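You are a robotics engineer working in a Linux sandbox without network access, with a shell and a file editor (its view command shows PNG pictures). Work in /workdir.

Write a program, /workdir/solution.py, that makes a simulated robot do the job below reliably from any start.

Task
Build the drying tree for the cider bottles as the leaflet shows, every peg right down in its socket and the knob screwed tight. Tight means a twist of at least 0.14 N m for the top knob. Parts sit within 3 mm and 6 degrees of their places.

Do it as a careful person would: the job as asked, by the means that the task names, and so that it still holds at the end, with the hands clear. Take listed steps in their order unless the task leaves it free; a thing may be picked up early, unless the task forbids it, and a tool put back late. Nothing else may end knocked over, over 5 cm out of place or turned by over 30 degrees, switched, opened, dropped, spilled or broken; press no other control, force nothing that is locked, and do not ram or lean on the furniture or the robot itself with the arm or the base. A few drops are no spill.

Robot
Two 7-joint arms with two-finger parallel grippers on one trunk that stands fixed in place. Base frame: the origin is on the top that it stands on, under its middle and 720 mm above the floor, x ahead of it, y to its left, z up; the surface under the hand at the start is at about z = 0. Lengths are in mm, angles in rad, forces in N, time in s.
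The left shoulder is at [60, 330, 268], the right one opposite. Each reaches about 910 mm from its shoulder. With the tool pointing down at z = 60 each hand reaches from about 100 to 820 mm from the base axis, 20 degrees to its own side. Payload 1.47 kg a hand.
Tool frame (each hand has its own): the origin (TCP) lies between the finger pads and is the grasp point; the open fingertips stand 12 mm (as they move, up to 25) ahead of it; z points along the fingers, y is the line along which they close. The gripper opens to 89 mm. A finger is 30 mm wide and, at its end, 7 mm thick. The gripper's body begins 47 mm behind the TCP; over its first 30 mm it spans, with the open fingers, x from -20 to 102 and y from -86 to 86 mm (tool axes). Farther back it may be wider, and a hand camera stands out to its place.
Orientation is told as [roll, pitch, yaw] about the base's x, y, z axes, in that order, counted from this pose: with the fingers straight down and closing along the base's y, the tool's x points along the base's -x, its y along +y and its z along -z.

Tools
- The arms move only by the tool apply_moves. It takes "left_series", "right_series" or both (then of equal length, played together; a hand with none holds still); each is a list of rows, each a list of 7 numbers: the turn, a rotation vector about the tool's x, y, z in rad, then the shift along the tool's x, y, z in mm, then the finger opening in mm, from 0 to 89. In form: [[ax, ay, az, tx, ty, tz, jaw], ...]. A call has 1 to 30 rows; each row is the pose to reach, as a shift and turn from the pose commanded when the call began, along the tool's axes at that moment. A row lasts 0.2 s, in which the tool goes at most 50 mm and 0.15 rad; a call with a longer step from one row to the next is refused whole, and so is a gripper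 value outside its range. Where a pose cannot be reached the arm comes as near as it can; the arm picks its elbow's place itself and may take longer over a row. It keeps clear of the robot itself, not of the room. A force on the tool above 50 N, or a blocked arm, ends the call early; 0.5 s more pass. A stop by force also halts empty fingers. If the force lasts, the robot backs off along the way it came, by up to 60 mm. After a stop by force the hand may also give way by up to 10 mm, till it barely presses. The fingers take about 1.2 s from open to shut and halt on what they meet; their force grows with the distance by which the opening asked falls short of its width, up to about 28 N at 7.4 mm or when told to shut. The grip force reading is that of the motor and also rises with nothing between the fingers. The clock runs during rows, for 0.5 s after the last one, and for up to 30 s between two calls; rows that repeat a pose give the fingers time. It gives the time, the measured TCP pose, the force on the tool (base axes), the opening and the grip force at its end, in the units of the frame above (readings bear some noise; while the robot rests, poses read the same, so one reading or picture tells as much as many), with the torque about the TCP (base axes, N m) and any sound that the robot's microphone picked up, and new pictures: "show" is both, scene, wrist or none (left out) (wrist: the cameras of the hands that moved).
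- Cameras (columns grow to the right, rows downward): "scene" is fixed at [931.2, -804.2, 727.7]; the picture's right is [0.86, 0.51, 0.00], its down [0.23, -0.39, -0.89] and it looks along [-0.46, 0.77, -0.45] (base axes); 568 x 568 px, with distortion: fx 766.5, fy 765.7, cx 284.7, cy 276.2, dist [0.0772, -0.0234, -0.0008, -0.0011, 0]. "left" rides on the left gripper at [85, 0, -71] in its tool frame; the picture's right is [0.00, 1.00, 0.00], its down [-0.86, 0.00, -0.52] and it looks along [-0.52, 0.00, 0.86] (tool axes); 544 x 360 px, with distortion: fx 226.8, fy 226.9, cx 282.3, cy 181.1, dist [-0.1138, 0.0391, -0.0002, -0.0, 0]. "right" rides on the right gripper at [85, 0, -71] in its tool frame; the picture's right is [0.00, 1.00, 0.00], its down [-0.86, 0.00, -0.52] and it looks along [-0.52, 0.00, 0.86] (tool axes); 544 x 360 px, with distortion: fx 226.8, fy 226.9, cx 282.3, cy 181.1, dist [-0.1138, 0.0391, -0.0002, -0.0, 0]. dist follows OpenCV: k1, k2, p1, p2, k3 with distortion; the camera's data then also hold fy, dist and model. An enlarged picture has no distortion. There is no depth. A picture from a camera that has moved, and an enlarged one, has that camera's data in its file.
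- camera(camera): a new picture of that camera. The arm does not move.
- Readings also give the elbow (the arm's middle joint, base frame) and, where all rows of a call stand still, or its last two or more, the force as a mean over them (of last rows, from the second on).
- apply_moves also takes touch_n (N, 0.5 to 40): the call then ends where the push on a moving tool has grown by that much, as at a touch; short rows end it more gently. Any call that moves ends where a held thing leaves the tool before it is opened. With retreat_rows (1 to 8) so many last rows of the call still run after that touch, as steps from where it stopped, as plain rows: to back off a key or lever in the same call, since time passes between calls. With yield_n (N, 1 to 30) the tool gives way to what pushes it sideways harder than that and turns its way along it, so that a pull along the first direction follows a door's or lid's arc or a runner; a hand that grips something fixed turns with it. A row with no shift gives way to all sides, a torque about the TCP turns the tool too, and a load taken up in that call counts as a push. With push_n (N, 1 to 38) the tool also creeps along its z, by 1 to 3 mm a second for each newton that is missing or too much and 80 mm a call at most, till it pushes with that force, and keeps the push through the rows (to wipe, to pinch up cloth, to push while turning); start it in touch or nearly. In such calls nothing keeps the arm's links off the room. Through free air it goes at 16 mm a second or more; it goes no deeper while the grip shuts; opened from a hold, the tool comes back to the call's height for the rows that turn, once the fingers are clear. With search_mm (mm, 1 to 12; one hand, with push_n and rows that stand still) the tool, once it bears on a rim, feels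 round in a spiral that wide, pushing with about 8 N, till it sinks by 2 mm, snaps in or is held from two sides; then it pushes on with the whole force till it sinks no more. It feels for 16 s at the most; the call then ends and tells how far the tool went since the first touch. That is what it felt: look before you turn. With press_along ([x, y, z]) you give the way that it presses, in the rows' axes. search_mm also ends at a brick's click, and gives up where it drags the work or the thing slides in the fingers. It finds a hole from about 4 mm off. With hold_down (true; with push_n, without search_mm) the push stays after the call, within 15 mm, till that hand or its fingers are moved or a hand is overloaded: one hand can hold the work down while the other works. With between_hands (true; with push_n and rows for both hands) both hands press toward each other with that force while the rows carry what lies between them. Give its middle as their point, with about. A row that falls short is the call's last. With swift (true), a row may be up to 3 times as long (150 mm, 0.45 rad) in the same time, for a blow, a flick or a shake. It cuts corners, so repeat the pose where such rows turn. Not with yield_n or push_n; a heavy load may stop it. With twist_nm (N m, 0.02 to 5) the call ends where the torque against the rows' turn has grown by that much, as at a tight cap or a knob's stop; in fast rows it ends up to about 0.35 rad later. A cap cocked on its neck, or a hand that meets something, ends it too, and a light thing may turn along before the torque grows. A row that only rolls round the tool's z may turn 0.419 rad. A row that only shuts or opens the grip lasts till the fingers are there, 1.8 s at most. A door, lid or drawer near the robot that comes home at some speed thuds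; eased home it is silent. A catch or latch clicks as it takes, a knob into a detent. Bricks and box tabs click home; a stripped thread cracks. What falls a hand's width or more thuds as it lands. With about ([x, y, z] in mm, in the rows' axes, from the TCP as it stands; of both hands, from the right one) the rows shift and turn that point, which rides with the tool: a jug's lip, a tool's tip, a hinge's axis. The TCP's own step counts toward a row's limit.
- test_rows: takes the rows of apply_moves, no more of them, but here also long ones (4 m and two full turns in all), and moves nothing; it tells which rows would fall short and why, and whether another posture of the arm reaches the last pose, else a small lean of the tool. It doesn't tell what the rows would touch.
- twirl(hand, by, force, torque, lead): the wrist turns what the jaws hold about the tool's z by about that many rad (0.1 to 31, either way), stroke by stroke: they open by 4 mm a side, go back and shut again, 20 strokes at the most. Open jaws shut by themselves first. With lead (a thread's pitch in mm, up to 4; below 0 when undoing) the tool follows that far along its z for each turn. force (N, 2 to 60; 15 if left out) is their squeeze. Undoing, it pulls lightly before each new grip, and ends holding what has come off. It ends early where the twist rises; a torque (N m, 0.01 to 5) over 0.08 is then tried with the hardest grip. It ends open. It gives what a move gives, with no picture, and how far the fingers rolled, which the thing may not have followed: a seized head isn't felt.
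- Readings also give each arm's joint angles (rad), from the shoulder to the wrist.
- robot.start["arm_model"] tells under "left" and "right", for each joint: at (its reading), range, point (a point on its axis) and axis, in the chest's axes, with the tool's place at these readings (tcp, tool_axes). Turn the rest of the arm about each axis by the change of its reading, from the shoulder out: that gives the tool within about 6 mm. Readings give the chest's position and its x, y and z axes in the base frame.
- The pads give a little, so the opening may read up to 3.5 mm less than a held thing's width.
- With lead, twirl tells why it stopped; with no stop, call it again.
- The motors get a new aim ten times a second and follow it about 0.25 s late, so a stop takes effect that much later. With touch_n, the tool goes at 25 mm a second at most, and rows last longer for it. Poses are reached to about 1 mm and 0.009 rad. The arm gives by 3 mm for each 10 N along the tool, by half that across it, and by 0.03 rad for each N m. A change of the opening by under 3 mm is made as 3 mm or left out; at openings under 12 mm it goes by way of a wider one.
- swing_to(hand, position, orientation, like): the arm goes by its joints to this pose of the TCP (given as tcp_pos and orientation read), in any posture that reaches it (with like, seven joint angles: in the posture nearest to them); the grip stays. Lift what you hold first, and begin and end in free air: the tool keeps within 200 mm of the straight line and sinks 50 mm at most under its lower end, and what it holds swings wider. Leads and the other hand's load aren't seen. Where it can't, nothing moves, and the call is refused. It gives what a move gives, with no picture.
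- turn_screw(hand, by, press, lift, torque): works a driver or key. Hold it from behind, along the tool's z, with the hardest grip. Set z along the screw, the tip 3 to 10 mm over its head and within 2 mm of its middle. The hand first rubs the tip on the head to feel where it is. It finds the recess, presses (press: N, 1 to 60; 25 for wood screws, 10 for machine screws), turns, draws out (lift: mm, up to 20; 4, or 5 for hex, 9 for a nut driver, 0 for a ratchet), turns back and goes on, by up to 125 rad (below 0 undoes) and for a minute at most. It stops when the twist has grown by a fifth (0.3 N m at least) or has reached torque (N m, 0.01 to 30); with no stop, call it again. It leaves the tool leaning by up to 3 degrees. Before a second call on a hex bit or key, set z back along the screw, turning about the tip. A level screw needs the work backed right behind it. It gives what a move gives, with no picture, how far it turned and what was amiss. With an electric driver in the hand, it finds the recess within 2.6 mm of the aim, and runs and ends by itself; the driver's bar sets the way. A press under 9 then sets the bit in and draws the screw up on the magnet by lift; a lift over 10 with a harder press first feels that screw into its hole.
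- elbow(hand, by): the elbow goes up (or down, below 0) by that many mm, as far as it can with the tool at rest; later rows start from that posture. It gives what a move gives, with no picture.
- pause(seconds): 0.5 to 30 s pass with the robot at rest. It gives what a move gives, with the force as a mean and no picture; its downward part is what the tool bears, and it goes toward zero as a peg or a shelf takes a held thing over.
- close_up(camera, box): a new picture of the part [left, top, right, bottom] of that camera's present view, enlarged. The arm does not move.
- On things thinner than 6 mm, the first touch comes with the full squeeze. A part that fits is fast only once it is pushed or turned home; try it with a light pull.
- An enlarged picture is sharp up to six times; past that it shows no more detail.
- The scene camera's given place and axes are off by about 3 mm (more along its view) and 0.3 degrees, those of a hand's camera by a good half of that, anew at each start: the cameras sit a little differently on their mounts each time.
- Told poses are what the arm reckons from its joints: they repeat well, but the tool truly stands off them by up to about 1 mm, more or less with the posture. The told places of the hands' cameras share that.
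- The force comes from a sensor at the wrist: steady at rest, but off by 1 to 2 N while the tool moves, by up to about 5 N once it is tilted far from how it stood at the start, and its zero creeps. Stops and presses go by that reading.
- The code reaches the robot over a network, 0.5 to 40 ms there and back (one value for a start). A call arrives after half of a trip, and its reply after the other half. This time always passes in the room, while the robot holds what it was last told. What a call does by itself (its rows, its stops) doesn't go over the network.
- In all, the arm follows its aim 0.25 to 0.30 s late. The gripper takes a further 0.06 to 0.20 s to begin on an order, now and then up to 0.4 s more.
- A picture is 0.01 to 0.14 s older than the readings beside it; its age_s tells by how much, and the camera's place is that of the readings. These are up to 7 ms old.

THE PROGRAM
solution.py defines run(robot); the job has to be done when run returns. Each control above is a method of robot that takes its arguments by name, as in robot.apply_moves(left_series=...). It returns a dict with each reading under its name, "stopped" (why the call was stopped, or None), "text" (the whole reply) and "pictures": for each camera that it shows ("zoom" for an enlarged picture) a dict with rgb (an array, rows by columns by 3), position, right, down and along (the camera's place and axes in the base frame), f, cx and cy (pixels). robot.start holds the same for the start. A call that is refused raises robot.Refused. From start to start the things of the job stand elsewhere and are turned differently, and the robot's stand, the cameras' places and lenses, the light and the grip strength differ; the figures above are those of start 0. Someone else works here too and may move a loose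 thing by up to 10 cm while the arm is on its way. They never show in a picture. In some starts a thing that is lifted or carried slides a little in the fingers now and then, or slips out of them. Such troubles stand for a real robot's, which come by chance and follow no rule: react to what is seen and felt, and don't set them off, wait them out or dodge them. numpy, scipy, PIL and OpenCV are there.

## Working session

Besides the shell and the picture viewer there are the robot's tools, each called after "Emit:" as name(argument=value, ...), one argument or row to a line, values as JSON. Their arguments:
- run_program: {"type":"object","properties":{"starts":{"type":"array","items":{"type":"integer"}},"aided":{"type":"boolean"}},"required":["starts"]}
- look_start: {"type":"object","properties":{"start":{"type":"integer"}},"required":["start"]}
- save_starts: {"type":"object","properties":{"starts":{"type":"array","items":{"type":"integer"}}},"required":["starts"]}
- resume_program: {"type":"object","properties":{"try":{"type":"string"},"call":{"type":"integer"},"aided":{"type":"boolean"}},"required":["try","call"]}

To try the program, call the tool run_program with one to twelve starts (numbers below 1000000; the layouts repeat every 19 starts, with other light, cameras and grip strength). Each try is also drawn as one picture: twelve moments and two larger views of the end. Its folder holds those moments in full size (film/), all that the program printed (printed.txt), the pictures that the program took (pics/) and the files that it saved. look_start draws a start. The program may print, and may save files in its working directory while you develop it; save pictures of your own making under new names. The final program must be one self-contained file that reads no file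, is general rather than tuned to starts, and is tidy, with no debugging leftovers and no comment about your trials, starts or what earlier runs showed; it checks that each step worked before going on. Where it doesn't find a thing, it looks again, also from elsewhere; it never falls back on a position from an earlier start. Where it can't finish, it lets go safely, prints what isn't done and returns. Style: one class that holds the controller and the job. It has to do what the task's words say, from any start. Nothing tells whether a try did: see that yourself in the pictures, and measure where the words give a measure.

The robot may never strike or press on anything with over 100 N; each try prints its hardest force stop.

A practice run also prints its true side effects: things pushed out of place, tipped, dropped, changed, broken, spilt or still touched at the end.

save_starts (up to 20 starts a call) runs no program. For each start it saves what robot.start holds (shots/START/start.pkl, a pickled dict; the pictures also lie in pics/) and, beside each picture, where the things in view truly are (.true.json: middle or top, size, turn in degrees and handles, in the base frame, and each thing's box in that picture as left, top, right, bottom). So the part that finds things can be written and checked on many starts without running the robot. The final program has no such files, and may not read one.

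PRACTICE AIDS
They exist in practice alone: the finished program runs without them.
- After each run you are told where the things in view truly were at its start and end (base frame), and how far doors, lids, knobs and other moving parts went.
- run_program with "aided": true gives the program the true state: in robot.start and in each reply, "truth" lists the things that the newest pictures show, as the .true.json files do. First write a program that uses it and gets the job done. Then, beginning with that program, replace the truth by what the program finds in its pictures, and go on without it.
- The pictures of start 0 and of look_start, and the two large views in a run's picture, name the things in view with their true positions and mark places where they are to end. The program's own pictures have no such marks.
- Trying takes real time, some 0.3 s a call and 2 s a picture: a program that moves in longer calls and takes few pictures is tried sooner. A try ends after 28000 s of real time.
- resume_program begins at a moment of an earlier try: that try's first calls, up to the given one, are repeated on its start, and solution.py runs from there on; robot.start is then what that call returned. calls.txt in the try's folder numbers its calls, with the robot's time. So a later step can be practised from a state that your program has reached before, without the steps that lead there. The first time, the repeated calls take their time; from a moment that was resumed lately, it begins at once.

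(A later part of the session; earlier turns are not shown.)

```bash
cd /workdir && wc -l src/*.py && cat src/a_head.py src/b_shapes.py src/c_class.py
```

```text
  148 src/a_head.py
  370 src/b_shapes.py
  137 src/c_class.py
  147 src/c_kin.py
  121 src/d_move.py
  257 src/e_see.py
  399 src/f_job.py
    4 src/z_run.py
 1583 total
"""Builds the bottle drying tree: red tier, six pegs, green tier, knob, six more pegs.

Lengths are in mm and angles in rad. A pose is a 4 x 4 matrix in the base frame. Each part has its
origin in the middle of its foot and its z along its axis. Parts are found by their colour and
measured by fitting their edges in enlarged pictures; a held part is lined up with its seat by
measuring both with the same camera.
"""
from itertools import product

import cv2
import numpy as np
from scipy.optimize import linear_sum_assignment
from scipy.spatial.transform import Rotation

HANDS = ("left", "right")
X, Y, Z = np.eye(3)
DOWN = np.diag([-1.0, 1.0, -1.0])  # tool axes at orientation [0, 0, 0]
SIXTH = np.pi / 3
NO_WAY = 1e3  # the cost of what can't be reached

# The parts.
HUB_TOP, HEX_H, TIER_H, STUD_H = 50.0, 20.0, 115.0, 10.0
SOCKET_TILT, MOUTH_R, MOUTH_Z, SOCKET_DEPTH = np.radians(35), 45.85, 45.0, 28.0
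PEG_L, PEG_END_R = 120.0, 4.25
RACK_TOP = 29.0
RACK_HOLES = [(x, y, 6.0) for x in (-52, 0, 52) for y in (-26, 26)]
SPIGOT_PLAY = 0.06  # how far a tier can turn either way on its spigot
THREAD_PITCH = 1.5

# The hand as balls (x, y, z, radius) in the tool frame, without the fingers.
HAND_BALLS = [(0, y, z, r) for y in (-24, 24) for z, r in ((-72, 29), (-118, 36))] + [
    (92, 0, -82, 24), (58, 0, -108, 14), (-36, 0, -98, 25), (0, 0, -168, 48), (0, 0, -238, 50)]
FINGER_ENDS = [(-15, 0, 23), (15, 0, 23)]  # the corners of the fingers as they grip
PALM = 46.3  # from the TCP back to the gripper's body
SELF_MARGIN = 13.0  # the least that the robot keeps between a hand and an arm
ARM_GIVE = 0.7  # at the most, in mm for each newton
COLUMN, UPPER_ARM, ELBOW, FOREARM, HAND = 6, 8, 11, 14, 21  # where an arm's column ends and its parts begin, in balls
# The robot's own mast and its clamp as capsules (end, end, radius).
MAST = [((0, 10, 100), (-165, 10, 700), 30), ((-165, 10, 700), (-150, 10, 830), 45),
        ((-110, 5, 105), (45, 5, 105), 28), ((0, 0, 0), (0, 0, 50), 58)]


# ---------------------------------------------------------------------- geometry

def unit(v):
    v = np.asarray(v, float)
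    return v / np.maximum(np.linalg.norm(v, axis=-1, keepdims=True), 1e-12)


def turn(rotvec):
    return Rotation.from_rotvec(rotvec).as_matrix()


def frame(at=(0, 0, 0), axes=np.eye(3)):
    pose = np.eye(4)
    pose[:3, :3], pose[:3, 3] = axes, at
    return pose


def upright(at, yaw):
    return frame(at, turn(Z * yaw))


def nudge(move):
    """The pose for a shift and a rotation vector."""
    return frame(move[:3], turn(move[3:]))


def place(pose, points):
    return np.asarray(points, float) @ pose[:3, :3].T + pose[:3, 3]


def inverse(pose):
    return frame(-pose[:3, :3].T @ pose[:3, 3], pose[:3, :3].T)


def shifted(pose, by):
    """The pose shifted along the base's axes."""
    return frame(pose[:3, 3] + by, pose[:3, :3])


def ahead(pose, mm):
    """The pose shifted along its own z."""
    return pose @ frame(Z * mm)


def rolled(pose, angle):
    """The pose turned about its own z."""
    return pose @ upright((0, 0, 0), angle)


def wrap(angle, period=2 * np.pi):
    return (angle + period / 2) % period - period / 2


def yaw_of(pose):
    return np.arctan2(pose[1, 0], pose[0, 0])


def tilt_of(pose):
    return np.arccos(np.clip(pose[2, 2], -1, 1))


def distance(pose, other):
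    return np.linalg.norm(pose[:3, 3] - other[:3, 3])


def lattice(*ranges):
    return np.stack(np.meshgrid(*ranges, indexing="ij"), -1).astype(float)


def gap_to_capsules(points, capsules):
    """Distance of each point from the nearest of the capsules (end, end, radius)."""
    if not capsules:
        return np.full(points.shape[:-1], 1e3)
    a, b, r = (np.array(column, np.float32) for column in zip(*capsules))
    flat, along = points.reshape(-1, 3).astype(np.float32), b - a
    length2 = (along ** 2).sum(1) + 1e-6
    reach = flat @ along.T - (a * along).sum(1)
    t = np.clip(reach / length2, 0, 1)
    to_a = (flat ** 2).sum(1)[:, None] - 2 * flat @ a.T + (a ** 2).sum(1)
    gaps = np.sqrt(np.maximum(to_a - t * (2 * reach - t * length2), 0)) - r
    return gaps.min(1).reshape(points.shape[:-1])


def hidden(points, eye, cylinders):
    """Which points lie behind one of the cylinders (end, end, radius), as seen from the eye."""
    a, b, r = (np.array(column, float) for column in zip(*cylinders))
    height, axis = np.linalg.norm(b - a, axis=1), unit(b - a)
    ray, start = unit(eye - points), points[:, None] - a
    start_z, ray_z = (start * axis).sum(2), ray @ axis.T + 1e-9
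    slope = np.maximum(1 - ray_z ** 2, 1e-9)
    half = (start * ray[:, None]).sum(2) - start_z * ray_z
    root2 = half ** 2 - slope * ((start ** 2).sum(2) - start_z ** 2 - r ** 2)
    root, ends = np.sqrt(np.maximum(root2, 0)), np.sort([-start_z / ray_z, (height - start_z) / ray_z], 0)
    enters = np.maximum(np.maximum((-half - root) / slope, ends[0]), 1.0)
    leaves = np.minimum(np.minimum((root - half) / slope, ends[1]), np.linalg.norm(eye - points, axis=1)[:, None])
    return ((root2 > 0) & (leaves > enters)).any(1)


def placed(pose, capsules):
    return [(place(pose, a), place(pose, b), r) for a, b, r in capsules]


def socket_seat(k):
    """Pose of a peg that is right down in socket k, in its tier's frame."""
    return ahead(upright((0, 0, 0), k * SIXTH) @ frame((MOUTH_R, 0, MOUTH_Z), turn(Y * SOCKET_TILT)), -SOCKET_DEPTH)


# ---------------------------------------------------------------------- shapes
# A shape has sharp edges (points and their directions), rods whose outlines show, solids that hide
# what lies behind them, a hull of capsules for the arms to avoid, and points inside and outside
# its coloured body. Its yaw repeats after the period.

def ring(radius, z, count, pose=np.eye(4)):
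    angle = np.arange(count) * 2 * np.pi / count
    out = np.stack([np.cos(angle), np.sin(angle), 0 * angle], 1)
    return np.stack([place(pose, radius * out + z * Z), np.cross(Z, out) @ pose[:3, :3].T], 1)


def stroke(a, b, count):
    points = a + (np.arange(count)[:, None] + 0.5) / count * (b - a)
    return np.stack([points, np.tile(unit(b - a), (count, 1))], 1)


def loop(corners, count):
    corners = np.array(corners, float)
    return np.vstack([stroke(a, b, count) for a, b in zip(corners, np.roll(corners, -1, 0))])


def polygon(radius, z, sides, count):
    return loop(ring(radius, z, sides)[:, 0], count)


def hexagon(foot):
    """Edges of the hexagonal spigot that a tier sits on."""
    return [polygon(10.4, foot + HEX_H, 6, 4), polygon(12.7, foot + HEX_H - 3, 6, 4), polygon(12.7, foot, 6, 3)]


def shape(edges, rods=(), solids=(), hull=(), inside=(), outside=(), period=0.0):
    edges = np.vstack(edges)
    body = np.vstack([end + ring(r, 0, 6, frame(axes=Rotation.align_vectors([np.subtract(b, a)], [Z])[0].as_matrix()))[:, 0]
                      for a, b, r in solids for end in np.linspace(a, b, 3)])
    return dict(edges=edges, rods=list(rods), solids=list(solids), hull=list(hull), period=period, body=body,
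                inside=np.array(inside), outside=np.array(outside), size=np.linalg.norm(edges[:, 0, :2], axis=1).max())


def tier_shape(top_edges, top_r, top_h):
    mouths = [ahead(socket_seat(k), SOCKET_DEPTH) for k in range(6)]

    def sockets(start, end, radius):
        return [capsule for mouth in mouths for capsule in placed(mouth, [(Z * start, Z * end, radius)])]

    top = (Z * TIER_H, Z * (TIER_H + top_h - 3), top_r)
    return shape([ring(20, TIER_H, 20), ring(21, TIER_H - 1, 20), ring(21, 0.5, 24), *top_edges]
                 + [ring(r, 0, 16, mouth) for mouth in mouths for r in (9.8, 7.65)],
                 rods=[(Z * 45, Z * 112, 21), *sockets(-22, -1, 9.7)],
                 solids=[(Z, Z * (TIER_H - 1), 20.6), top, *sockets(-45, -0.3, 9.4)],
                 hull=[(Z * 21, Z * (TIER_H - 10), 22), top, *sockets(-30, -4, 11)],
                 inside=[*ring(14, 20, 4)[:, 0], *ring(14, 65, 4)[:, 0], *ring(14, 105, 4)[:, 0], *ring(30, 30, 6)[:, 0]],
                 outside=ring(80, 30, 16)[:, 0], period=SIXTH)


def box(half_x, half_y, z):
    return [(half_x * i, half_y * j, z) for i, j in ((1, 1), (-1, 1), (-1, -1), (1, -1))]


def leaflet_shape():
    """The sheet on its stand, with the ovals of its drawings (across, up, half width, half height)."""
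    sheet = frame(Z * 4, turn(Y * -np.pi / 6) @ np.array([Y, Z, X]).T)
    ovals = [(-150, 190, 45, 27), (-49, 171, 43, 26), (51, 168, 37, 23), (152, 167, 33, 21), (-49, 30, 28, 18),
             (51, 37, 41, 25), (152, 64, 45, 45)]
    rims = [np.array(box(210, 151, 0)) + 151 * Y] + [ring(1, 0, 16)[:, 0] * (a, b, 0) + (u, v, 0) for u, v, a, b in ovals]
    bars = placed(sheet, [((-210, up, -9), (210, up, -9), 8) for up in np.linspace(0, 302, 8)])
    return shape([loop(place(sheet, rim), 28 if len(rim) == 4 else 1) for rim in rims], solids=bars,
                 hull=[(a, b, 25) for a, b, _ in bars])


HUB_EDGES = [ring(21, HUB_TOP, 24), ring(33.9, 8, 32), ring(21, 22, 16)]
HUB_SOLIDS = [(Z, Z * (HUB_TOP - 0.3), 20.6), (Z * HUB_TOP, Z * (HUB_TOP + HEX_H - 3), 10.8)]
RIM = ring(123, 16, 12)[:, 0]
SHAPES = {
    "dish": shape([*HUB_EDGES, ring(110.3, 7.7, 64), ring(119.2, 25.5, 64)], solids=HUB_SOLIDS,
                  hull=[(Z * 10, Z * 50, 22), *((a, b, 13) for a, b in zip(RIM, np.roll(RIM, 1, 0)))],
                  inside=[*ring(60, 24, 8)[:, 0], *ring(110, 24, 24)[:, 0]], outside=ring(135, 24, 24)[:, 0]),
    "hub": shape([*HUB_EDGES, *hexagon(HUB_TOP)], solids=HUB_SOLIDS, period=SIXTH),
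    "red": tier_shape(hexagon(TIER_H), 10.8, HEX_H),
    "green": tier_shape([], 4.5, STUD_H + 3),
    "knob": shape([polygon(14, 36, 12, 3), polygon(19, 31, 12, 4), polygon(19, 17, 12, 4), ring(13, 0, 32),
                   ring(5.3, 0, 16)], rods=[(Z, Z * 12, 13), (Z * 17, Z * 31, 18.7)],
                  solids=[(Z * 17.3, Z * 30.7, 18), (Z * 0.3, Z * 35.7, 12.7)], hull=[(Z * 18, Z * 20, 21)],
                  inside=[*ring(12, 30, 8)[:, 0], Z * 30, Z * 15], outside=ring(42, 15, 12)[:, 0], period=SIXTH / 2),
    "rack": shape([loop(box(75, 48, RACK_TOP), 24), loop(box(75, 48, 0), 12)]
                  + [ring(7.3, RACK_TOP, 12, frame((x, y, 0))) for x, y, _ in RACK_HOLES],
                  solids=[((-74, y, 15), (74, y, 15), 14.5) for y in (-33, -11, 11, 33)],
                  hull=[((-64, y, 15), (64, y, 15), 17) for y in (-33, 0, 33)],
                  inside=lattice((-68, -26, 26, 68), (-41, 0, 41), (RACK_TOP,)).reshape(-1, 3),
                  outside=loop(box(95, 68, 15), 6)[:, 0], period=np.pi),
    "peg": shape([ring(6, 2, 28), ring(PEG_END_R, PEG_L, 28)], rods=[(Z * 2, Z * (PEG_L - 2), 6)],
                 solids=[(Z * 2, Z * (PEG_L - 2), 5.8), (Z * 0.1, Z * (PEG_L - 0.1), 4.1)],
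                 hull=[(Z * 5, Z * (PEG_L - 5), 6)]),
    "leaflet": leaflet_shape(),
}
# Colours against the table's, as logarithms: red over green, blue over green, lightness and its spread.
COLOURS = {"dish": (-0.32, 0.36, -0.4, 1.2), "red": (1.28, -0.08, -1.0, 1.2), "green": (-0.72, -0.45, -1.2, 1.2),
           "rack": (0.14, -0.28, 0.1, 0.5)}


def kind_of(name):
    return name.split()[0]


def shape_of(name):
    return SHAPES[kind_of(name)]


def outline(view, form, pose):
    """The edge points of a shape that can be seen in a view, and their directions."""
    local_eye, edges = place(inverse(pose), view["eye"]), [form["edges"]]
    for a, b, radius in form["rods"]:
        axis = unit(b - a)
        toward = local_eye - a - axis * ((local_eye - a) @ axis)
        near = min(radius / np.linalg.norm(toward), 0.99)
        for side in (-1, 1):
            out = radius * (near * unit(toward) + side * np.sqrt(1 - near ** 2) * np.cross(axis, unit(toward)))
            edges.append(stroke(a + out, b + out, int(np.linalg.norm(b - a) / 6) + 1))
    edges = np.vstack(edges)
    points, directions = place(pose, edges[:, 0]), edges[:, 1] @ pose[:3, :3].T
    seen = ~hidden(points, view["eye"], view["screens"] + placed(pose, form["solids"]))
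    return points[seen], directions[seen]


# ---------------------------------------------------------------------- pictures

CELL = 5.0
GROUND = lattice(np.arange(-100, 1000, CELL), np.arange(-1000, 1000, CELL), (0,))[:, :, 0]


def seen_from(view, pose):
    return dict(view, pose=pose, eye=pose[:3, 3])


def project(view, points):
    """Pixels of the points; those that lie outside the lens's field get pixels far off the picture."""
    local = (points - view["eye"]) @ view["pose"][:3, :3]
    flat = local[..., :2] / np.maximum(local[..., 2:], 1e-3)
    r2 = np.minimum((flat ** 2).sum(-1, keepdims=True), 4.0)
    return np.clip(flat * (1 + view["dist"][0] * r2 + view["dist"][1] * r2 ** 2) * view["f"] + view["c"], -1e4, 1e4)


def in_picture(view, pixels, margin=3):
    return ((pixels > margin) & (pixels < np.array(view["image"].shape[1::-1]) - 1 - margin)).all(-1)


def sample(image, pixels, border=cv2.BORDER_CONSTANT):
    return cv2.remap(image, pixels.astype(np.float32), None, cv2.INTER_LINEAR, borderMode=border)


def pixel_normals(view, points, directions):
    pixels = project(view, points)
    along = unit(project(view, points + 0.1 * directions) - pixels)
    return pixels, along[:, ::-1] * (-1, 1)


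def table_colour(view):
    pixels = project(view, GROUND[::4, ::4])
    return np.median(sample(view["image"], pixels)[in_picture(view, pixels)], 0)


def colour_match(view, kind, glint=5):
    """How well each pixel matches the colour of a kind of part, from 0 to 1. Glints so many pixels wide are filled."""
    tone = np.log((view["image"] + 0.05) / (view["table"] + 0.05))
    red, blue, light = tone[..., 0] - tone[..., 1], tone[..., 2] - tone[..., 1], tone.mean(2)
    if kind == "knob":
        match = np.clip(-2.5 * light - 0.8, 0, 1) * np.clip(2.5 - 7 * np.hypot(red, blue - 0.08), 0, 1)
    else:
        its_red, its_blue, its_light, spread = COLOURS[kind]
        strength = its_red ** 2 + its_blue ** 2
        along, across = (red * its_red + blue * its_blue) / strength, (red * its_blue - blue * its_red) / strength
        match = np.clip(2.5 * along - 3.5 * abs(across) - 0.5, 0, 1) * np.exp(-((light - its_light) / spread) ** 4)
    return cv2.morphologyEx(match, cv2.MORPH_CLOSE, np.ones((glint, glint)))


def likely_places(view, kind):
    """Poses on the table, best first, at which the picture has a patch of a part's colour and size."""
    form, match = SHAPES[kind], colour_match(view, kind)
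    points = np.vstack([form["inside"], form["outside"]])
    weights = np.r_[np.full(len(form["inside"]), 1 / len(form["inside"])),
                    np.full(len(form["outside"]), -1 / len(form["outside"]))]
    layers = {z: sample(match, project(view, GROUND + z * Z)) for z in set(points[:, 2])}
    yaws = np.arange(0, np.pi, np.pi / 18) if form["period"] > SIXTH else [0.0]
< truncated lines 342-396 >
...e[:, 2:]
    clear = (here >= before) & (here > after) & (here > 0.024 * np.sqrt(profile[:, 2:-2].mean(2) + 0.01))
    worth = clear * np.sqrt(here) * np.exp(-(offsets[2:-2] / reach) ** 2)
    peak = offsets[2:-2] + 0.25 * (before - after) / np.minimum(before - 2 * here + after, -1e-9)
    return np.where(worth.max(1) > 0, peak[np.arange(len(pixels)), worth.argmax(1)], np.nan)


def edge_equations(view, form, pose, anchors, reach):
    """Compares an outline with the picture's edges.

    Returns how far each point is from an edge, its weight, and how it moves for a shift and a turn
    about the axes of each anchor.
    """
    points, directions = outline(view, form, pose)
    pixels, normals = pixel_normals(view, points, directions)
    shown = in_picture(view, pixels)
    points, pixels, normals = points[shown], pixels[shown], normals[shown]
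    offsets = np.nan_to_num(edge_offsets(view, pixels, normals, reach), nan=1e3) if shown.any() else np.zeros(0)
    ways = [way for anchor in anchors for way in (
        *anchor[:3, :3].T, *(np.cross(axis, points - anchor[:3, 3]) for axis in anchor[:3, :3].T))]
    jacobian = np.array([((project(view, points + 1e-3 * way) - pixels) * normals).sum(1) / 1e-3 for way in ways])
    return offsets, (1 + (3 * offsets / reach) ** 2) ** -2, jacobian


def refined(move, spread, offsets, weights, jacobian):
    """One step of least squares for a move that is expected to be about as small as the spread."""
    stiffness, weighted = np.array(spread, float) ** -2, jacobian * weights
    return move + np.linalg.solve(weighted @ jacobian.T + np.diag(stiffness), weighted @ offsets - stiffness * move)


def share_on_edges(offsets):
    return (abs(offsets) < 1.2).sum() / max(len(offsets) + 5, 40)


def fit(views, form, pose, anchor, spread, step):
    """Moves a pose about the anchor till its outline lies on the edges. Also returns the share of it that does."""
    move, first = np.zeros(6), max(3.0, 1.5 * step * pixels_per_mm(views[0], pose))
    for reach in [*np.geomspace(first, 2.5, 6), 2.5, 2.5]:
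        moved = anchor @ nudge(move) @ inverse(anchor) @ pose
        offsets, weights, jacobian = map(np.hstack, zip(*(
            edge_equations(view, form, moved, [anchor], reach) for view in views)))
        move = refined(move, spread, offsets, weights, jacobian)
    return moved, share_on_edges(offsets)


def fit_peg(view, pose):
    """Pose of a peg that may lean in its hole, or None if it can't be made out."""
    form, pivot = SHAPES["peg"], ahead(pose, 12)
    leans = lattice(*[np.linspace(-0.1, 0.1, 9)] * 2, (0,)).reshape(-1, 3)
    for poses in ([pose], [pivot @ frame(axes=turn(lean)) @ frame(Z * -12) for lean in leans]):
        guess = best_pose(view, form, poses, 2.0)
        found, share = fit([view], form, guess, ahead(guess, 12), (0.5, 0.5, 0.3, 0.02, 0.02, 1e-3), 2.0)
        if share > 0.45:
            return found
    return None


def fit_leaflet(view, bench):
    """Pose of the leaflet, which stands behind the bench's y axis and faces along its x, or None."""
    form, shifts = SHAPES["leaflet"], lattice(np.arange(-150, 151, 10), np.arange(-70, 71, 10), (0,)).reshape(-1, 3)
    poses = [bench @ upright((-190, y, 0), yaw) for y in range(-450, 451, 150) for yaw in np.linspace(-0.45, 0.45, 19)]
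    pose = best_pose(view, form, poses, 10.0, shifts @ bench[:3, :3].T)
    ray = unit(place(pose, Z * 130) - view["eye"])
    starts = [rolled(shifted(pose, ray * mm), yaw) for mm in range(-60, 61, 30) for yaw in (-0.03, 0, 0.03)]
    pose, share = max((fit([view], form, start, start, (10, 10, 4, 0.003, 0.003, 0.05), 8.0) for start in starts),
                      key=lambda found: found[1])
    return upright((*pose[:2, 3], 0), yaw_of(pose)) if share > 0.6 else None


def fit_mount(views, form, sightings):
    """The error of a camera's told pose, from views of one part on the table and where each of them puts it.

    Also returns the part's pose, and the share of its outline that is on edges in the worst view.
    """
    rows = np.vstack([np.hstack([view["pose"][:3, :3], np.eye(3)[:, :2]]) for view in views])
    shifts = np.linalg.lstsq(rows, np.hstack([seen[:3, 3] for seen in sightings]), rcond=None)[0]
    pose, move = upright((*shifts[3:], 0), yaw_of(sightings[0])), np.r_[shifts[:3], np.zeros(9)]
    spread = (2, 2, 3, 0.004, 0.004, 0.004, 9, 9, 0.4, 0.002, 0.002, 1e-4)
    for reach in [*np.geomspace(7, 2.5, 6), 2.5, 2.5]:
        mount, moved = inverse(nudge(move[:6])), pose @ nudge(move[6:])
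        offsets, weights, jacobians = zip(*(
            edge_equations(seen_from(view, view["pose"] @ mount), form, moved, [view["pose"], pose], reach)
            for view in views))
        move = refined(move, spread, np.hstack(offsets), np.hstack(weights) / 4, np.hstack(jacobians))
    return mount, moved, min(map(share_on_edges, offsets))


def densest_point(views, kind, near):
    """The point around another, at any height, where the views agree most on a patch of a part's colour, or None."""
    across, score = np.arange(-140, 141, 10), 0
    points = near * (1, 1, 0) + lattice(across, across, np.arange(15, 310, 12)).reshape(-1, 3)
    for view in views:
        match, size = colour_match(view, kind), int(1.3 * SHAPES[kind]["size"] * pixels_per_mm(view, frame(near))) + 1
        patches = cv2.blur(match, (size, size)) - 0.7 * cv2.blur(match, (4 * size, 4 * size))
        score += sample(patches, project(view, points[None]))[0] * ~hidden(points, view["eye"], view["screens"])
    return points[score.argmax()] if score.max() > 0.25 * len(views) else None


def colour_guesses(views, kind, near, dice):
    """Poses near a point that have wandered till the part's body lies within its colour in all the views."""
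    body = SHAPES[kind]["body"]
    middle, size = body.mean(0), np.ptp(body[:, 2])

    def softened(view, mm):
        scale = pixels_per_mm(view, frame(near))
        return cv2.blur(colour_match(view, kind, int(6 * scale) + 1), (int(mm * scale) + 1,) * 2)

    def worth(at, axes):
        points = np.einsum("nij,kj->nki", axes, body - middle) + at[:, None]
        inside = sum(sample(match, project(view, points)).mean(1) for view, match in zip(views, matches))
        return inside + 0.03 * np.minimum(points[..., 2].min(1), 0)

    at, axes = near + dice.normal(size=(300, 3)) * 20, turn(dice.normal(size=(300, 3)) * 3)
    for stride, keep in ((0.4, 300), (0.2, 250), (0.1, 200), (0.05, 150), (0.025, 100)):
        matches = [softened(view, stride * size) for view in views]
        best = np.argsort(-worth(at, axes))[:keep]
        at, axes, score = at[best], axes[best], worth(at[best], axes[best])
        for _ in range(30):
            moves = dice.normal(size=(keep, 6)) * stride * dice.uniform(0.2, 1, (keep, 1))
            new_at, new_axes = at + 0.6 * size * moves[:, :3], turn(2 * moves[:, 3:]) @ axes
            new_score = worth(new_at, new_axes)
            better = new_score > score
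            at[better], axes[better], score[better] = new_at[better], new_axes[better], new_score[better]
    return [frame(point - its_axes @ middle, its_axes) for point, its_axes in zip(at, axes)]


def fit_fallen(views, kind, near, dice):
    """Pose of a part that lies anyhow near a point, and the share of its outline that is on edges."""
    form, fits = SHAPES[kind], [(pose, 0.0) for pose in colour_guesses(views, kind, near, dice)]
    for keep in (100, 25, 10, 5, 3, 2):
        fits = sorted((fit(views, form, pose, pose @ frame(form["body"].mean(0)), (4, 4, 4, 0.2, 0.2, 0.2), 3.0)
                       for pose, _ in fits[:keep]), key=lambda found: -found[1])
    return fits[0]

# ---------------------------------------------------------------------- grips

THINGS = ("dish", "red", "green", "knob", "rack 0", "rack 1")
PEGS = [f"peg {i}" for i in range(12)]
ROLLS = np.arange(12) * np.pi / 6
TILTS = (0.0, -0.3, 0.3, -0.6, 0.6, -0.8)  # between the tool and a part's axis, for when a straight grip is out of reach
# For each kind of part: the TCP's height on it, its width there and the opening to come with.
GRIPS = {"red": (95, 42, 89), "green": (95, 42, 89), "knob": (33, 36.7, 70), "peg": (105, 12, 36)}
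# For a fallen part: the heights on it at which it may be taken, and the tilt at which it lies still.
FALLEN = {"red": ((70, 85, 105), 2.0), "green": ((70, 85, 105), 1.92), "knob": ((24,), np.pi / 2)}
LEANS = np.linspace(-1.05, 1.05, 15)  # of the tool, from the vertical
# What each part goes on, and its pose there.
SEATS = {"red": ("dish", upright(Z * HUB_TOP, SIXTH / 2)), "green": ("red", upright(Z * TIER_H, SIXTH / 2)),
         "knob": ("green", frame(Z * TIER_H))}
# How far above its seat a part first meets what it goes on.
ENTRY = {"red": HEX_H, "green": HEX_H, "knob": STUD_H, "peg": SOCKET_DEPTH}
STROKE = 2.6  # of the wrist on the knob; a longer one would draw the elbow outward
KNOB_TORQUE = 0.22  # N m
# Where a hand looks when something is missing.
SURVEY = [(250, -100, 0), (550, 250, 0), (300, 100, 0), (300, 600, 0), (500, -200, 0), (750, 450, 0), (650, 0, 0),
          (250, -450, 0)]
LOOKOUT = 390.0  # the height of the tool for that, over all that may stand or lie there
VANTAGES = [(-50, 0), (50, 0), (-20, -130), (-20, 130), (0, -260), (0, 260)]  # of the tool from what it looks at


def grip_on(name, tilt, roll=0.0):
    """Pose of the tool that grips a part, in the part's frame. The knob is taken by its flats."""
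    return upright(Z * GRIPS[kind_of(name)][0], roll + np.pi / 12 * (name == "knob")) @ frame(axes=turn(Y * tilt) @ DOWN)


def fallen_grips(name, pose):
    """Heights on a fallen part and tool poses to grip it there, with the fingers level and clear of the floor."""
    axis, floor = pose[:3, 2], max(0.0, place(pose, SHAPES[name]["body"])[:, 2].min())
    rolls = ROLLS if abs(axis[2]) > 0.99 else ROLLS[::3] if name == "knob" else ROLLS[::6]
    for height, roll, lean in product(FALLEN[name][0], rolls + np.arctan2(axis[1], axis[0]), LEANS):
        tool = ahead(frame(place(pose, Z * height), turn(Z * roll) @ turn(Y * lean) @ DOWN), -10)
        yield height, shifted(tool, Z * max(0.0, floor + 3 - place(tool, FINGER_ENDS)[:, 2].min()))


def wanted_grip(name, pose):
    """The tool pose that comes nearest to a straight grip on a part that rests at this pose."""
    top = pose[:3, 2] + 0.01 * pose[:3, 0]
    axes = turn(Z * np.arctan2(top[1], top[0])) @ turn(Y * min(tilt_of(pose), LEANS[-1])) @ DOWN
    return ahead(frame(place(pose, Z * GRIPS[kind_of(name)][0]), axes), -15)


def grip_tilt(grip):
    """The tilt of a tool pose against the z of the frame that it is given in."""
    return np.arctan2(grip[2, 0], -grip[2, 2])


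def poised(name, seat):
    """Pose of a part that is held ready over its seat."""
    return shifted(ahead(seat, ENTRY[kind_of(name)] + 8), 26 * Z)


def palm_on_peg(tilt, roll):
    """Pose of the tool whose palm lies on a peg's top, in the peg's frame."""
    top = (PEG_L - GRIPS["peg"][0]) * np.cos(tilt) + PEG_END_R * abs(np.sin(tilt))
    return ahead(grip_on("peg", tilt, roll), PALM - top)


class BottleTree:
    """The controller and the job. A step that fails raises RuntimeError and is then tried afresh."""

    def __init__(self, robot):
        self.robot, self.state = robot, dict(robot.start)
        self.jaw = dict.fromkeys(HANDS, 89.0)
        self.arms = {hand: self.read_arm(hand) for hand in HANDS}
        self.mount = {camera: np.eye(4) for camera in (*HANDS, "scene")}  # errors of the cameras' told poses
        self.calibrated = set()  # the cameras for which that is known
        self.lens = {hand: (self.view(hand, robot.start["pictures"][hand]), self.pose(hand)) for hand in HANDS}
        self.missing = list(THINGS)
        # Each part's holder (the table, a hand or another part) and its pose on that holder.
        self.parts = {name: ("table", frame(Z * -5000)) for name in self.missing}
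        self.parts.update({peg: (f"rack {i // 6}", frame(RACK_HOLES[i % 6])) for i, peg in enumerate(PEGS)})
        self.ground = {}  # where each part was last seen on the table
        self.leaflet = []  # its hull, once it has been seen
        self.upset = False  # once something has fallen, a missing tier or knob may lie anyhow
        self.fallen = set()  # those that are not known to stand on the table
        self.circled = []  # where they have been looked for
        self.at_work = None
        self.way_out = None  # the free pose from which the hand at work went in
        self.shunned = []  # such poses from which something went wrong
        self.proud = None  # a peg in its socket that may not be right down yet
        self.parks = {hand: self.parking(hand) for hand in HANDS}
        self.dice = np.random.default_rng(0)

    # ------------------------------------------------------------------ where things are

    def where(self, name):
        if name == "table":
            return np.eye(4)
        if name in HANDS:
            return self.pose(name)
        holder, local = self.parts[name]
        return self.where(holder) @ local

    def note(self, name, pose, holder=None):
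        holder = holder or self.parts[name][0]
        self.parts[name] = holder, inverse(self.where(holder)) @ pose

    def lowest(self, name):
        """The part at the bottom of the stack that this one is in."""
        holder = self.parts[name][0]
        return self.lowest(holder) if holder in self.parts else name

    def on(self, holder):
        return [name for name in self.parts if self.parts[name][0] == holder]

    def capsules(self, which, skip):
        """The hulls or the solids of all parts but those to skip."""
        return [capsule for name in self.parts if name not in skip
                for capsule in placed(self.where(name), shape_of(name)[which])]

    def bench(self):
        """A pose between the racks, with its x across their line, toward the side where the tiers stood."""
        a, b, *tiers = (self.ground[name][:3, 3] * (1, 1, 0) for name in ("rack 0", "rack 1", "red", "green"))
        front = np.cross(Z, b - a)
        front *= np.sign(front @ (sum(tiers) - 2 * a))
        return upright((a + b) / 2, np.arctan2(front[1], front[0]))

    def clear_ground(self):
        """Strips of table, from the dish to the other parts, on which nothing unknown stands.

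        For fallen parts more room is needed, so the bench's front, away from the leaflet, is then added.
        """
        if "dish" not in self.ground:
            return []
        dish = self.ground["dish"][:3, 3] * (1, 1, 0)
        strips = [(dish, dish, 130)] + [
            (dish, point * (1, 1, 0), 60) for name, pose in self.ground.items()
            for point in place(pose, RACK_HOLES if kind_of(name) == "rack" else [(0, 0, 0)])]
        if self.upset and all(name in self.ground for name in THINGS):
            strips += placed(self.bench(), [((220, -390, 0), (220, 390, 0), 220)])
        return strips
```

```bash
cd /workdir && cat src/f_job.py | head -330
```

```text
    # ------------------------------------------------------------------ handling parts

    def lose(self, name):
        self.missing.append(self.lowest(name))
        raise RuntimeError(f"the {name} is not where it was")

    def feels(self, hand, name):
        width, force = self.state[hand + "_grip_width"], self.state[hand + "_grasp_force"]
        return abs(width - GRIPS[kind_of(name)][1]) < 4 and force > 8

    def check_load(self, hand):
        """Feels whether the fingers still have what they hold. A grip that seems weak is felt a second time."""
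        for name in self.on(hand):
            if not self.feels(hand, name):
                self.call("pause", seconds=0.6)
            if not self.feels(hand, name):
                self.note(name, upright(self.where(name)[:3, 3] * (1, 1, 0), 0.0), "table")
                self.way_out = shifted(self.pose(hand) if self.way_out is None else self.way_out, 70 * Z)
                self.upset = True
                if name in FALLEN:
                    self.missing.append(name)
                    self.fallen.add(name)
                raise RuntimeError(f"the {name} slipped out of the {hand} hand")

    def holding(self, names):
        """The hand that holds one of these parts, and which; or None twice."""
        return next(((self.parts[name][0], name) for name in names if self.parts[name][0] in HANDS), (None, None))

    def pick_courses(self, name, pose, tilt):
        return [[ahead(pose, up) @ grip_on(name, tilt, roll) for up in (85, 0, 140)] for roll in ROLLS]

    def put_courses(self, name, seats, grip):
        rolls = (0, STROKE / 2, STROKE, STROKE / 2) if name == "knob" else (0,)
        return [[poised(name, seat) @ grip, *(rolled(seat @ grip, roll) for roll in rolls),
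                 ahead(seat @ grip, -85)] for seat in seats]

    def efforts(self, hand, name, poses, putting):
        """For each pose and tilt: the cost of taking the part from there, or of putting it there."""
        courses = [course for pose in poses for tilt in TILTS for course in (
            self.put_courses(name, [rolled(pose, roll) for roll in ROLLS], grip_on(name, tilt)) if putting
            else self.pick_courses(name, pose, tilt))]
        jaw, self.jaw[hand] = self.jaw[hand], GRIPS[kind_of(name)][2]
        cost = self.postures(hand, courses, name, alone=True)[1]
        self.jaw[hand] = jaw
        return cost.reshape(len(poses), len(TILTS), -1).min(2) + 5 * np.abs(TILTS)

    def choose(self, name, seat, hands=HANDS, most_tilt=1.0):
        """The hand and the tilt that suit both where a part is and where it goes."""
        cost = np.array([self.efforts(hand, name, [self.where(name)], False)[0]
                         + self.efforts(hand, name, [seat], True)[0] for hand in hands])
        cost += NO_WAY * (np.abs(TILTS) > most_tilt)
        if cost.min() >= NO_WAY:
            raise RuntimeError(f"the {name} or its place is out of reach")
        hand, tilt = np.unravel_index(cost.argmin(), cost.shape)
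        return hands[hand], TILTS[tilt]

    def better_hand(self, name, courses, jaw, extra=0.0):
        """The hand that suits the courses better. Its fingers are opened so wide."""
        jaws, self.jaw = self.jaw, dict.fromkeys(HANDS, jaw)
        cost = {hand: (self.postures(hand, courses, name, alone=True)[1] + extra).min() for hand in HANDS}
        hand, self.jaw = min(HANDS, key=lambda hand: cost[hand] - (hand == self.at_work)), jaws
        self.set_jaw(hand, jaw)
        return hand

    def reach_for(self, hand, name, courses):
        """Brings the open fingers round a part. It is measured on the way down, in case it has been moved."""
        self.set_jaw(hand, GRIPS[kind_of(name)][2])
        grip = inverse(self.where(name)) @ courses[self.approach(hand, courses, name)][1]
        for up in (85, 45):
            self.move(hand, ahead(self.where(name), up) @ grip)
            if not self.sight(hand, name):
                self.lose(name)
        self.move(hand, ahead(self.where(name), 40) @ grip, settle=0)
        self.move(hand, self.where(name) @ grip, pace=5, touch_n=6)

    def grasp(self, hand, name, height):
        """Shuts the fingers on a part at this height on it."""
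        if abs(self.set_jaw(hand, 0) - GRIPS[kind_of(name)][1]) > 3:
            self.lose(name)
        held = inverse(self.pose(hand)) @ self.where(name)
        self.parts[name] = hand, shifted(held, -Y * place(held, Z * height))

    def fetch(self, name, hand, tilt):
        """Picks a standing part up, no higher than it needs to come free."""
        self.reach_for(hand, name, self.pick_courses(name, self.where(name), tilt))
        self.grasp(hand, name, GRIPS[kind_of(name)][0])
        self.move(hand, shifted(self.pose(hand), 35 * self.where(name)[:3, 2]), pace=10, settle=0)
        if name in PEGS:
            self.move(hand, shifted(self.pose(hand), 105 * Z))

    def pick_up(self, name):
        """Picks a fallen part up, leaning the hand toward the part's top as far as there is room."""
        pose, form = self.where(name), SHAPES[name]
        heights, tools = zip(*fallen_grips(name, pose))
        courses, balls = [[ahead(tool, -85), tool] for tool in tools], np.array(HAND_BALLS)
        tilts = np.array([tilt_of(inverse(pose) @ tool) for tool in tools])
        room = gap_to_capsules(np.array([place(tool, balls[:, :3]) for tool in tools]), placed(pose, form["hull"]))
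        extra = 30 * (np.pi - tilts) + NO_WAY * (room < balls[:, 3] - 3).any(1)
        hand = self.better_hand(name, courses, GRIPS[name][1] + 22, extra)
        chosen = self.approach(hand, courses, name, extra)
        self.move(hand, ahead(tools[chosen], -45), settle=0)
        if self.line(hand, tools[chosen], pace=5, touch_n=5):
            self.lose(name)
        self.grasp(hand, name, heights[chosen])
        lifted = shifted(self.pose(hand), 25 * Z)
        self.move(hand, lifted, pace=10)
        ways = [[shifted(lifted, way * mm) for mm in (35, 70, 110)] for way in (Z, -lifted[:3, 2])]
        self.move(hand, min(ways, key=lambda way: self.postures(hand, [[stop] for stop in way])[1].sum())[-1])

    def take(self, name, seat):
        """Gets a tier or the knob into a hand, held as its seat needs. Returns that hand."""
        most_tilt = 1.0
        for _ in range(12):
            hand = self.holding([name])[0]
            if not hand and name in self.fallen:
                self.pick_up(name)
            elif not hand:
                self.fetch(name, *self.choose(name, seat, HANDS, most_tilt))
            elif name in self.fallen or name == "knob" and abs(grip_tilt(inverse(self.parts[name][1]))) > 0.1:
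                self.set_down(hand, name)
                most_tilt = 0.0 if name == "knob" else 1.0
                if name in self.fallen:
                    self.missing.append(name)
                    self.find([hand])
            else:
                return hand
        raise RuntimeError(f"can't get a good hold of the {name}")

    def carry(self, hand, name, pose):
        self.move(hand, pose @ inverse(self.parts[name][1]))

    def bring(self, hand, name, base, seats):
        """Lines the held part up just over one of the seats on the base, and returns that seat."""
        entry = ENTRY[kind_of(name)]
        for _ in range(3):
            last = self.where(base)
            courses = self.put_courses(name, [last @ seat for seat in seats], inverse(self.parts[name][1]))
            seat = seats[self.approach(hand, courses, name)]
            for _ in range(3):
                self.carry(hand, name, poised(name, self.where(base) @ seat))
                view = self.zoom(hand, [name, base], 10)
                self.measure_load(view, hand)
                if not self.measure(view, base) or distance(last, self.where(base)) > 12:
                    break
                if distance(self.where(name), poised(name, self.where(base) @ seat)) < 3:
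                    self.carry(hand, name, ahead(self.where(base) @ seat, entry + 8))
                    return self.where(base) @ seat
            self.inspect(hand, base)
        raise RuntimeError(f"can't line up the {name} with the {base}")

    def push_down(self, hand, seat, grip, push):
        """Goes down a seat's axis till the hand pushes so hard. Returns how far short of the seat that is."""
        self.line(hand, ahead(seat, -3 - ARM_GIVE * push) @ grip, pace=2, touch_n=push)
        return (inverse(seat @ grip) @ self.pose(hand))[2, 3] / grip[2, 2]

    def lower(self, hand, name, seat, push):
        return self.push_down(hand, seat, inverse(self.parts[name][1]), push)

    def insert(self, hand, name, seat, push):
        """Lowers the held part, feeling round for the way in if it lands on the rim. Returns how short it stays."""
        rim, short = ENTRY[kind_of(name)] - 5, self.lower(hand, name, seat, push)
        if short > rim:
            self.line(hand, self.pose(hand), push_n=10, search_mm=4, press_along=(-self.parts[name][1][:3, 2]).tolist())
            short = (inverse(seat) @ self.where(name))[2, 3]
        return short

    def release(self, hand, name, holder, pose):
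        """Lets go of a part that sits at this pose and draws the hand back."""
        self.note(name, pose, holder)
        self.set_jaw(hand, GRIPS[kind_of(name)][2])
        self.move(hand, ahead(self.pose(hand), -85))

    def free_seats(self, name, rest):
        """Poses on known clear ground, away from the other parts, for a part that is tilted as in rest."""
        dish, others, seats = self.where("dish")[:3, 3] * (1, 1, 0), self.capsules("hull", [name]), []
        for pose, share, roll in product(self.ground.values(), (0.6, 0.8, 1.0), ROLLS):
            spot = dish + share * (pose[:3, 3] * (1, 1, 0) - dish)
            points = place(upright((0, 0, 0), roll) @ rest, shape_of(name)["body"])
            at = spot - (*points.mean(0)[:2], points[:, 2].min())
            if np.linalg.norm(spot - dish) > 140 and gap_to_capsules(points + at, others).min() > 18:
                seats.append(upright(at, roll) @ rest)
        return seats

    def set_down(self, hand, name):
        """Stands the held part where it can be taken well, or lays it there if it is held too badly for that."""
        grip, rests = inverse(self.parts[name][1]), [np.eye(4)]
        if name in self.fallen:
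            rests += sorted((frame(axes=turn(Y * lean) @ DOWN @ grip[:3, :3].T) for lean in LEANS),
                            key=lambda rest: abs(tilt_of(rest) - FALLEN[name][1]))
        for rest in rests:
            seats = self.free_seats(name, rest)
            courses = [[shifted(seat, 85 * Z) @ grip, seat @ grip, ahead(seat @ grip, -85)] for seat in seats]
            if seats and self.postures(hand, courses, name, alone=True)[1].min() < NO_WAY:
                break
        else:
            raise RuntimeError(f"there is no room to set the {name} down")
        regrips = [[ahead(wanted_grip(name, seat), -back) for back in (110, 0)] for seat in seats]
        effort = np.minimum(self.postures(hand, regrips, name, alone=True)[1], 100)
        seat = seats[self.approach(hand, courses, name, effort)]
        self.carry(hand, name, shifted(seat, 35 * Z))
        self.line(hand, shifted(seat, -8 * Z) @ grip, pace=2, touch_n=4)
        self.release(hand, name, "table", seat)

    def check_down(self, hand, name):
        """Looks whether a tier or the knob is right down on its base."""
        if not self.measure(self.zoom(hand, [name]), name, 6):
            self.inspect(hand, name)
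        if abs(self.where(name)[2, 3] - self.standing(name)[2, 3]) > 2.5:
            raise RuntimeError(f"the {name} is not right down")

    # ------------------------------------------------------------------ the job

    def get_ready(self):
        for hand in HANDS:
            self.find_leaflet()
            if hand not in self.calibrated:
                self.calibrate(hand)
        self.find_leaflet()
        self.inspect("right", "dish")

    def put_tier(self, name):
        """Sets a tier on its spigot."""
        base, seat = SEATS[name]
        if self.parts[name][0] != base:
            hand = self.take(name, self.where(base) @ seat)
            seat = self.bring(hand, name, base, [rolled(seat, k * SIXTH) for k in range(6)])
            if self.insert(hand, name, seat, 10) > 4:
                self.fallen.add(name)
                raise RuntimeError(f"the {name} tier does not go on its spigot")
            self.release(hand, name, base, seat)
        self.check_down(self.at_work, name)

    def put_pegs(self, tier):
        while self.proud or self.free_sockets(tier):
            if self.proud:
                self.press_home(self.proud, tier)
            else:
                self.put_peg(tier)

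    def free_sockets(self, tier):
        taken = [self.parts[peg][1] for peg in self.on(tier) if peg in PEGS]
        return [k for k in range(6) if all(distance(socket_seat(k), peg) > 10 for peg in taken)]

    def next_peg(self, tier):
        """Shares the loose pegs out to the free sockets. Returns the hardest job on this tier: peg, socket, hand."""
        pegs = self.on("rack 0") + self.on("rack 1")
        sockets = [(name, k) for name in ("red", "green") for k in self.free_sockets(name)]
        if len(pegs) < len(sockets):
            raise RuntimeError("a peg has been dropped")
        taking = np.array([[self.efforts(hand, peg, [self.where(peg)], False)[0] for peg in pegs] for hand in HANDS])
        parts, putting = dict(self.parts), []
        for name, k in sockets:
            if name != tier:
                self.parts.update(green=SEATS["green"], knob=SEATS["knob"])
            putting.append([self.efforts(hand, pegs[0], [self.where(name) @ socket_seat(k)], True)[0] for hand in HANDS])
        self.parts = parts
        cost = (taking[:, :, None] + np.swapaxes(putting, 0, 1)[:, None]).min(3)
        cost[HANDS.index(self.at_work)] -= 0.5
        pairs = [(i, j) for i, j in zip(*linear_sum_assignment(cost.min(0))) if sockets[j][0] == tier]
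        i, j = max(pairs, key=lambda pair: cost[(slice(None), *pair)].min())
        return pegs[i], sockets[j][1], HANDS[cost[:, i, j].argmin()]

    def put_peg(self, tier):
        """Pushes a peg into a socket as hard as the fingers can without its sliding in them."""
        hand, peg = self.holding(PEGS)
        sockets = self.free_sockets(tier)
        if not hand:
            peg, k, hand = self.next_peg(tier)
            self.fetch(peg, *self.choose(peg, self.where(tier) @ socket_seat(k), [hand]))
            sockets = [k]
        seat = self.bring(hand, peg, tier, [rolled(socket_seat(k), roll) for k in sockets for roll in ROLLS])
        short = self.insert(hand, peg, seat, 16)
        if short > SOCKET_DEPTH - 5:
            raise RuntimeError(f"the {peg} does not go into its socket")
        self.proud = peg
        self.release(hand, peg, tier, seat)
        if -2.5 < short < 1.0 and self.sits(hand, peg):
            self.proud = None

    def press_home(self, peg, tier):
        """Presses on a peg's top with the palm, and feels how far it still stands out."""
        palms = [palm_on_peg(tilt, roll) for tilt in TILTS for roll in ROLLS]
        seat, extra = self.where(peg), 5 * np.abs(np.repeat(TILTS, len(ROLLS)))
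        courses = [[ahead(ahead(seat, 25) @ palm, -70), ahead(seat, 25) @ palm, seat @ palm] for palm in palms]
        hand = self.better_hand(peg, courses, GRIPS["peg"][2], extra)
        palm = palms[self.approach(hand, courses, peg, extra)]
        if not self.sight(hand, tier):
            self.lose(tier)
        seat = self.where(peg)
        for push in (28, 38):
            self.move(hand, ahead(seat, 25) @ palm)
            short = self.push_down(hand, seat, palm, push)
            self.move(hand, shifted(self.pose(hand), 30 * seat[:3, 2]))
            if short < 1.5:
                break
        self.move(hand, self.way_out)
        if not -6 < short < 2.5:
            raise RuntimeError(f"the {peg} is not right down in its socket")
        self.proud = None

    def put_knob(self):
        """Screws the knob onto the green tier's stud."""
        seat = SEATS["knob"][1]
        if self.parts["knob"][0] == "green":
            hand = self.at_work
            self.reach_for(hand, "knob", self.put_courses(
                "knob", [rolled(self.where("knob"), roll) for roll in ROLLS], grip_on("knob", 0.0)))
        else:
            hand = self.take("knob", self.where("green") @ seat)
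            self.lower(hand, "knob", self.bring(hand, "knob", "green", [rolled(seat, roll) for roll in ROLLS]), 4)
            self.note("knob", self.where("knob"), "green")
        self.tighten(hand)
        self.release(hand, "knob", "green", self.where("green") @ seat)
        self.check_down(hand, "knob")

    def tighten(self, hand):
        """Turns the knob stroke by stroke, following it down its thread, till it takes the full twist."""
        start, left = self.pose(hand), self.parts["knob"][1][2, 3] - TIER_H
        for strokes in range(1, 25):
            reply = self.call("twirl", hand=hand, by=STROKE, force=20, torque=KNOB_TORQUE, lead=THREAD_PITCH)
            self.jaw[hand] = reply[hand + "_grip_width"]
            if "torque asked" in reply["text"]:
                return
            self.move(hand, ahead(start, min(strokes * STROKE / (2 * np.pi) * THREAD_PITCH, left)))
        raise RuntimeError("the knob does not get tight")

    def twist_of(self, tier):
        """How far a tier is turned from its place in the tree."""
        return wrap(yaw_of(self.where(tier)) - yaw_of(self.where("dish")) - SIXTH / 2 * (tier == "red"), SIXTH)
```

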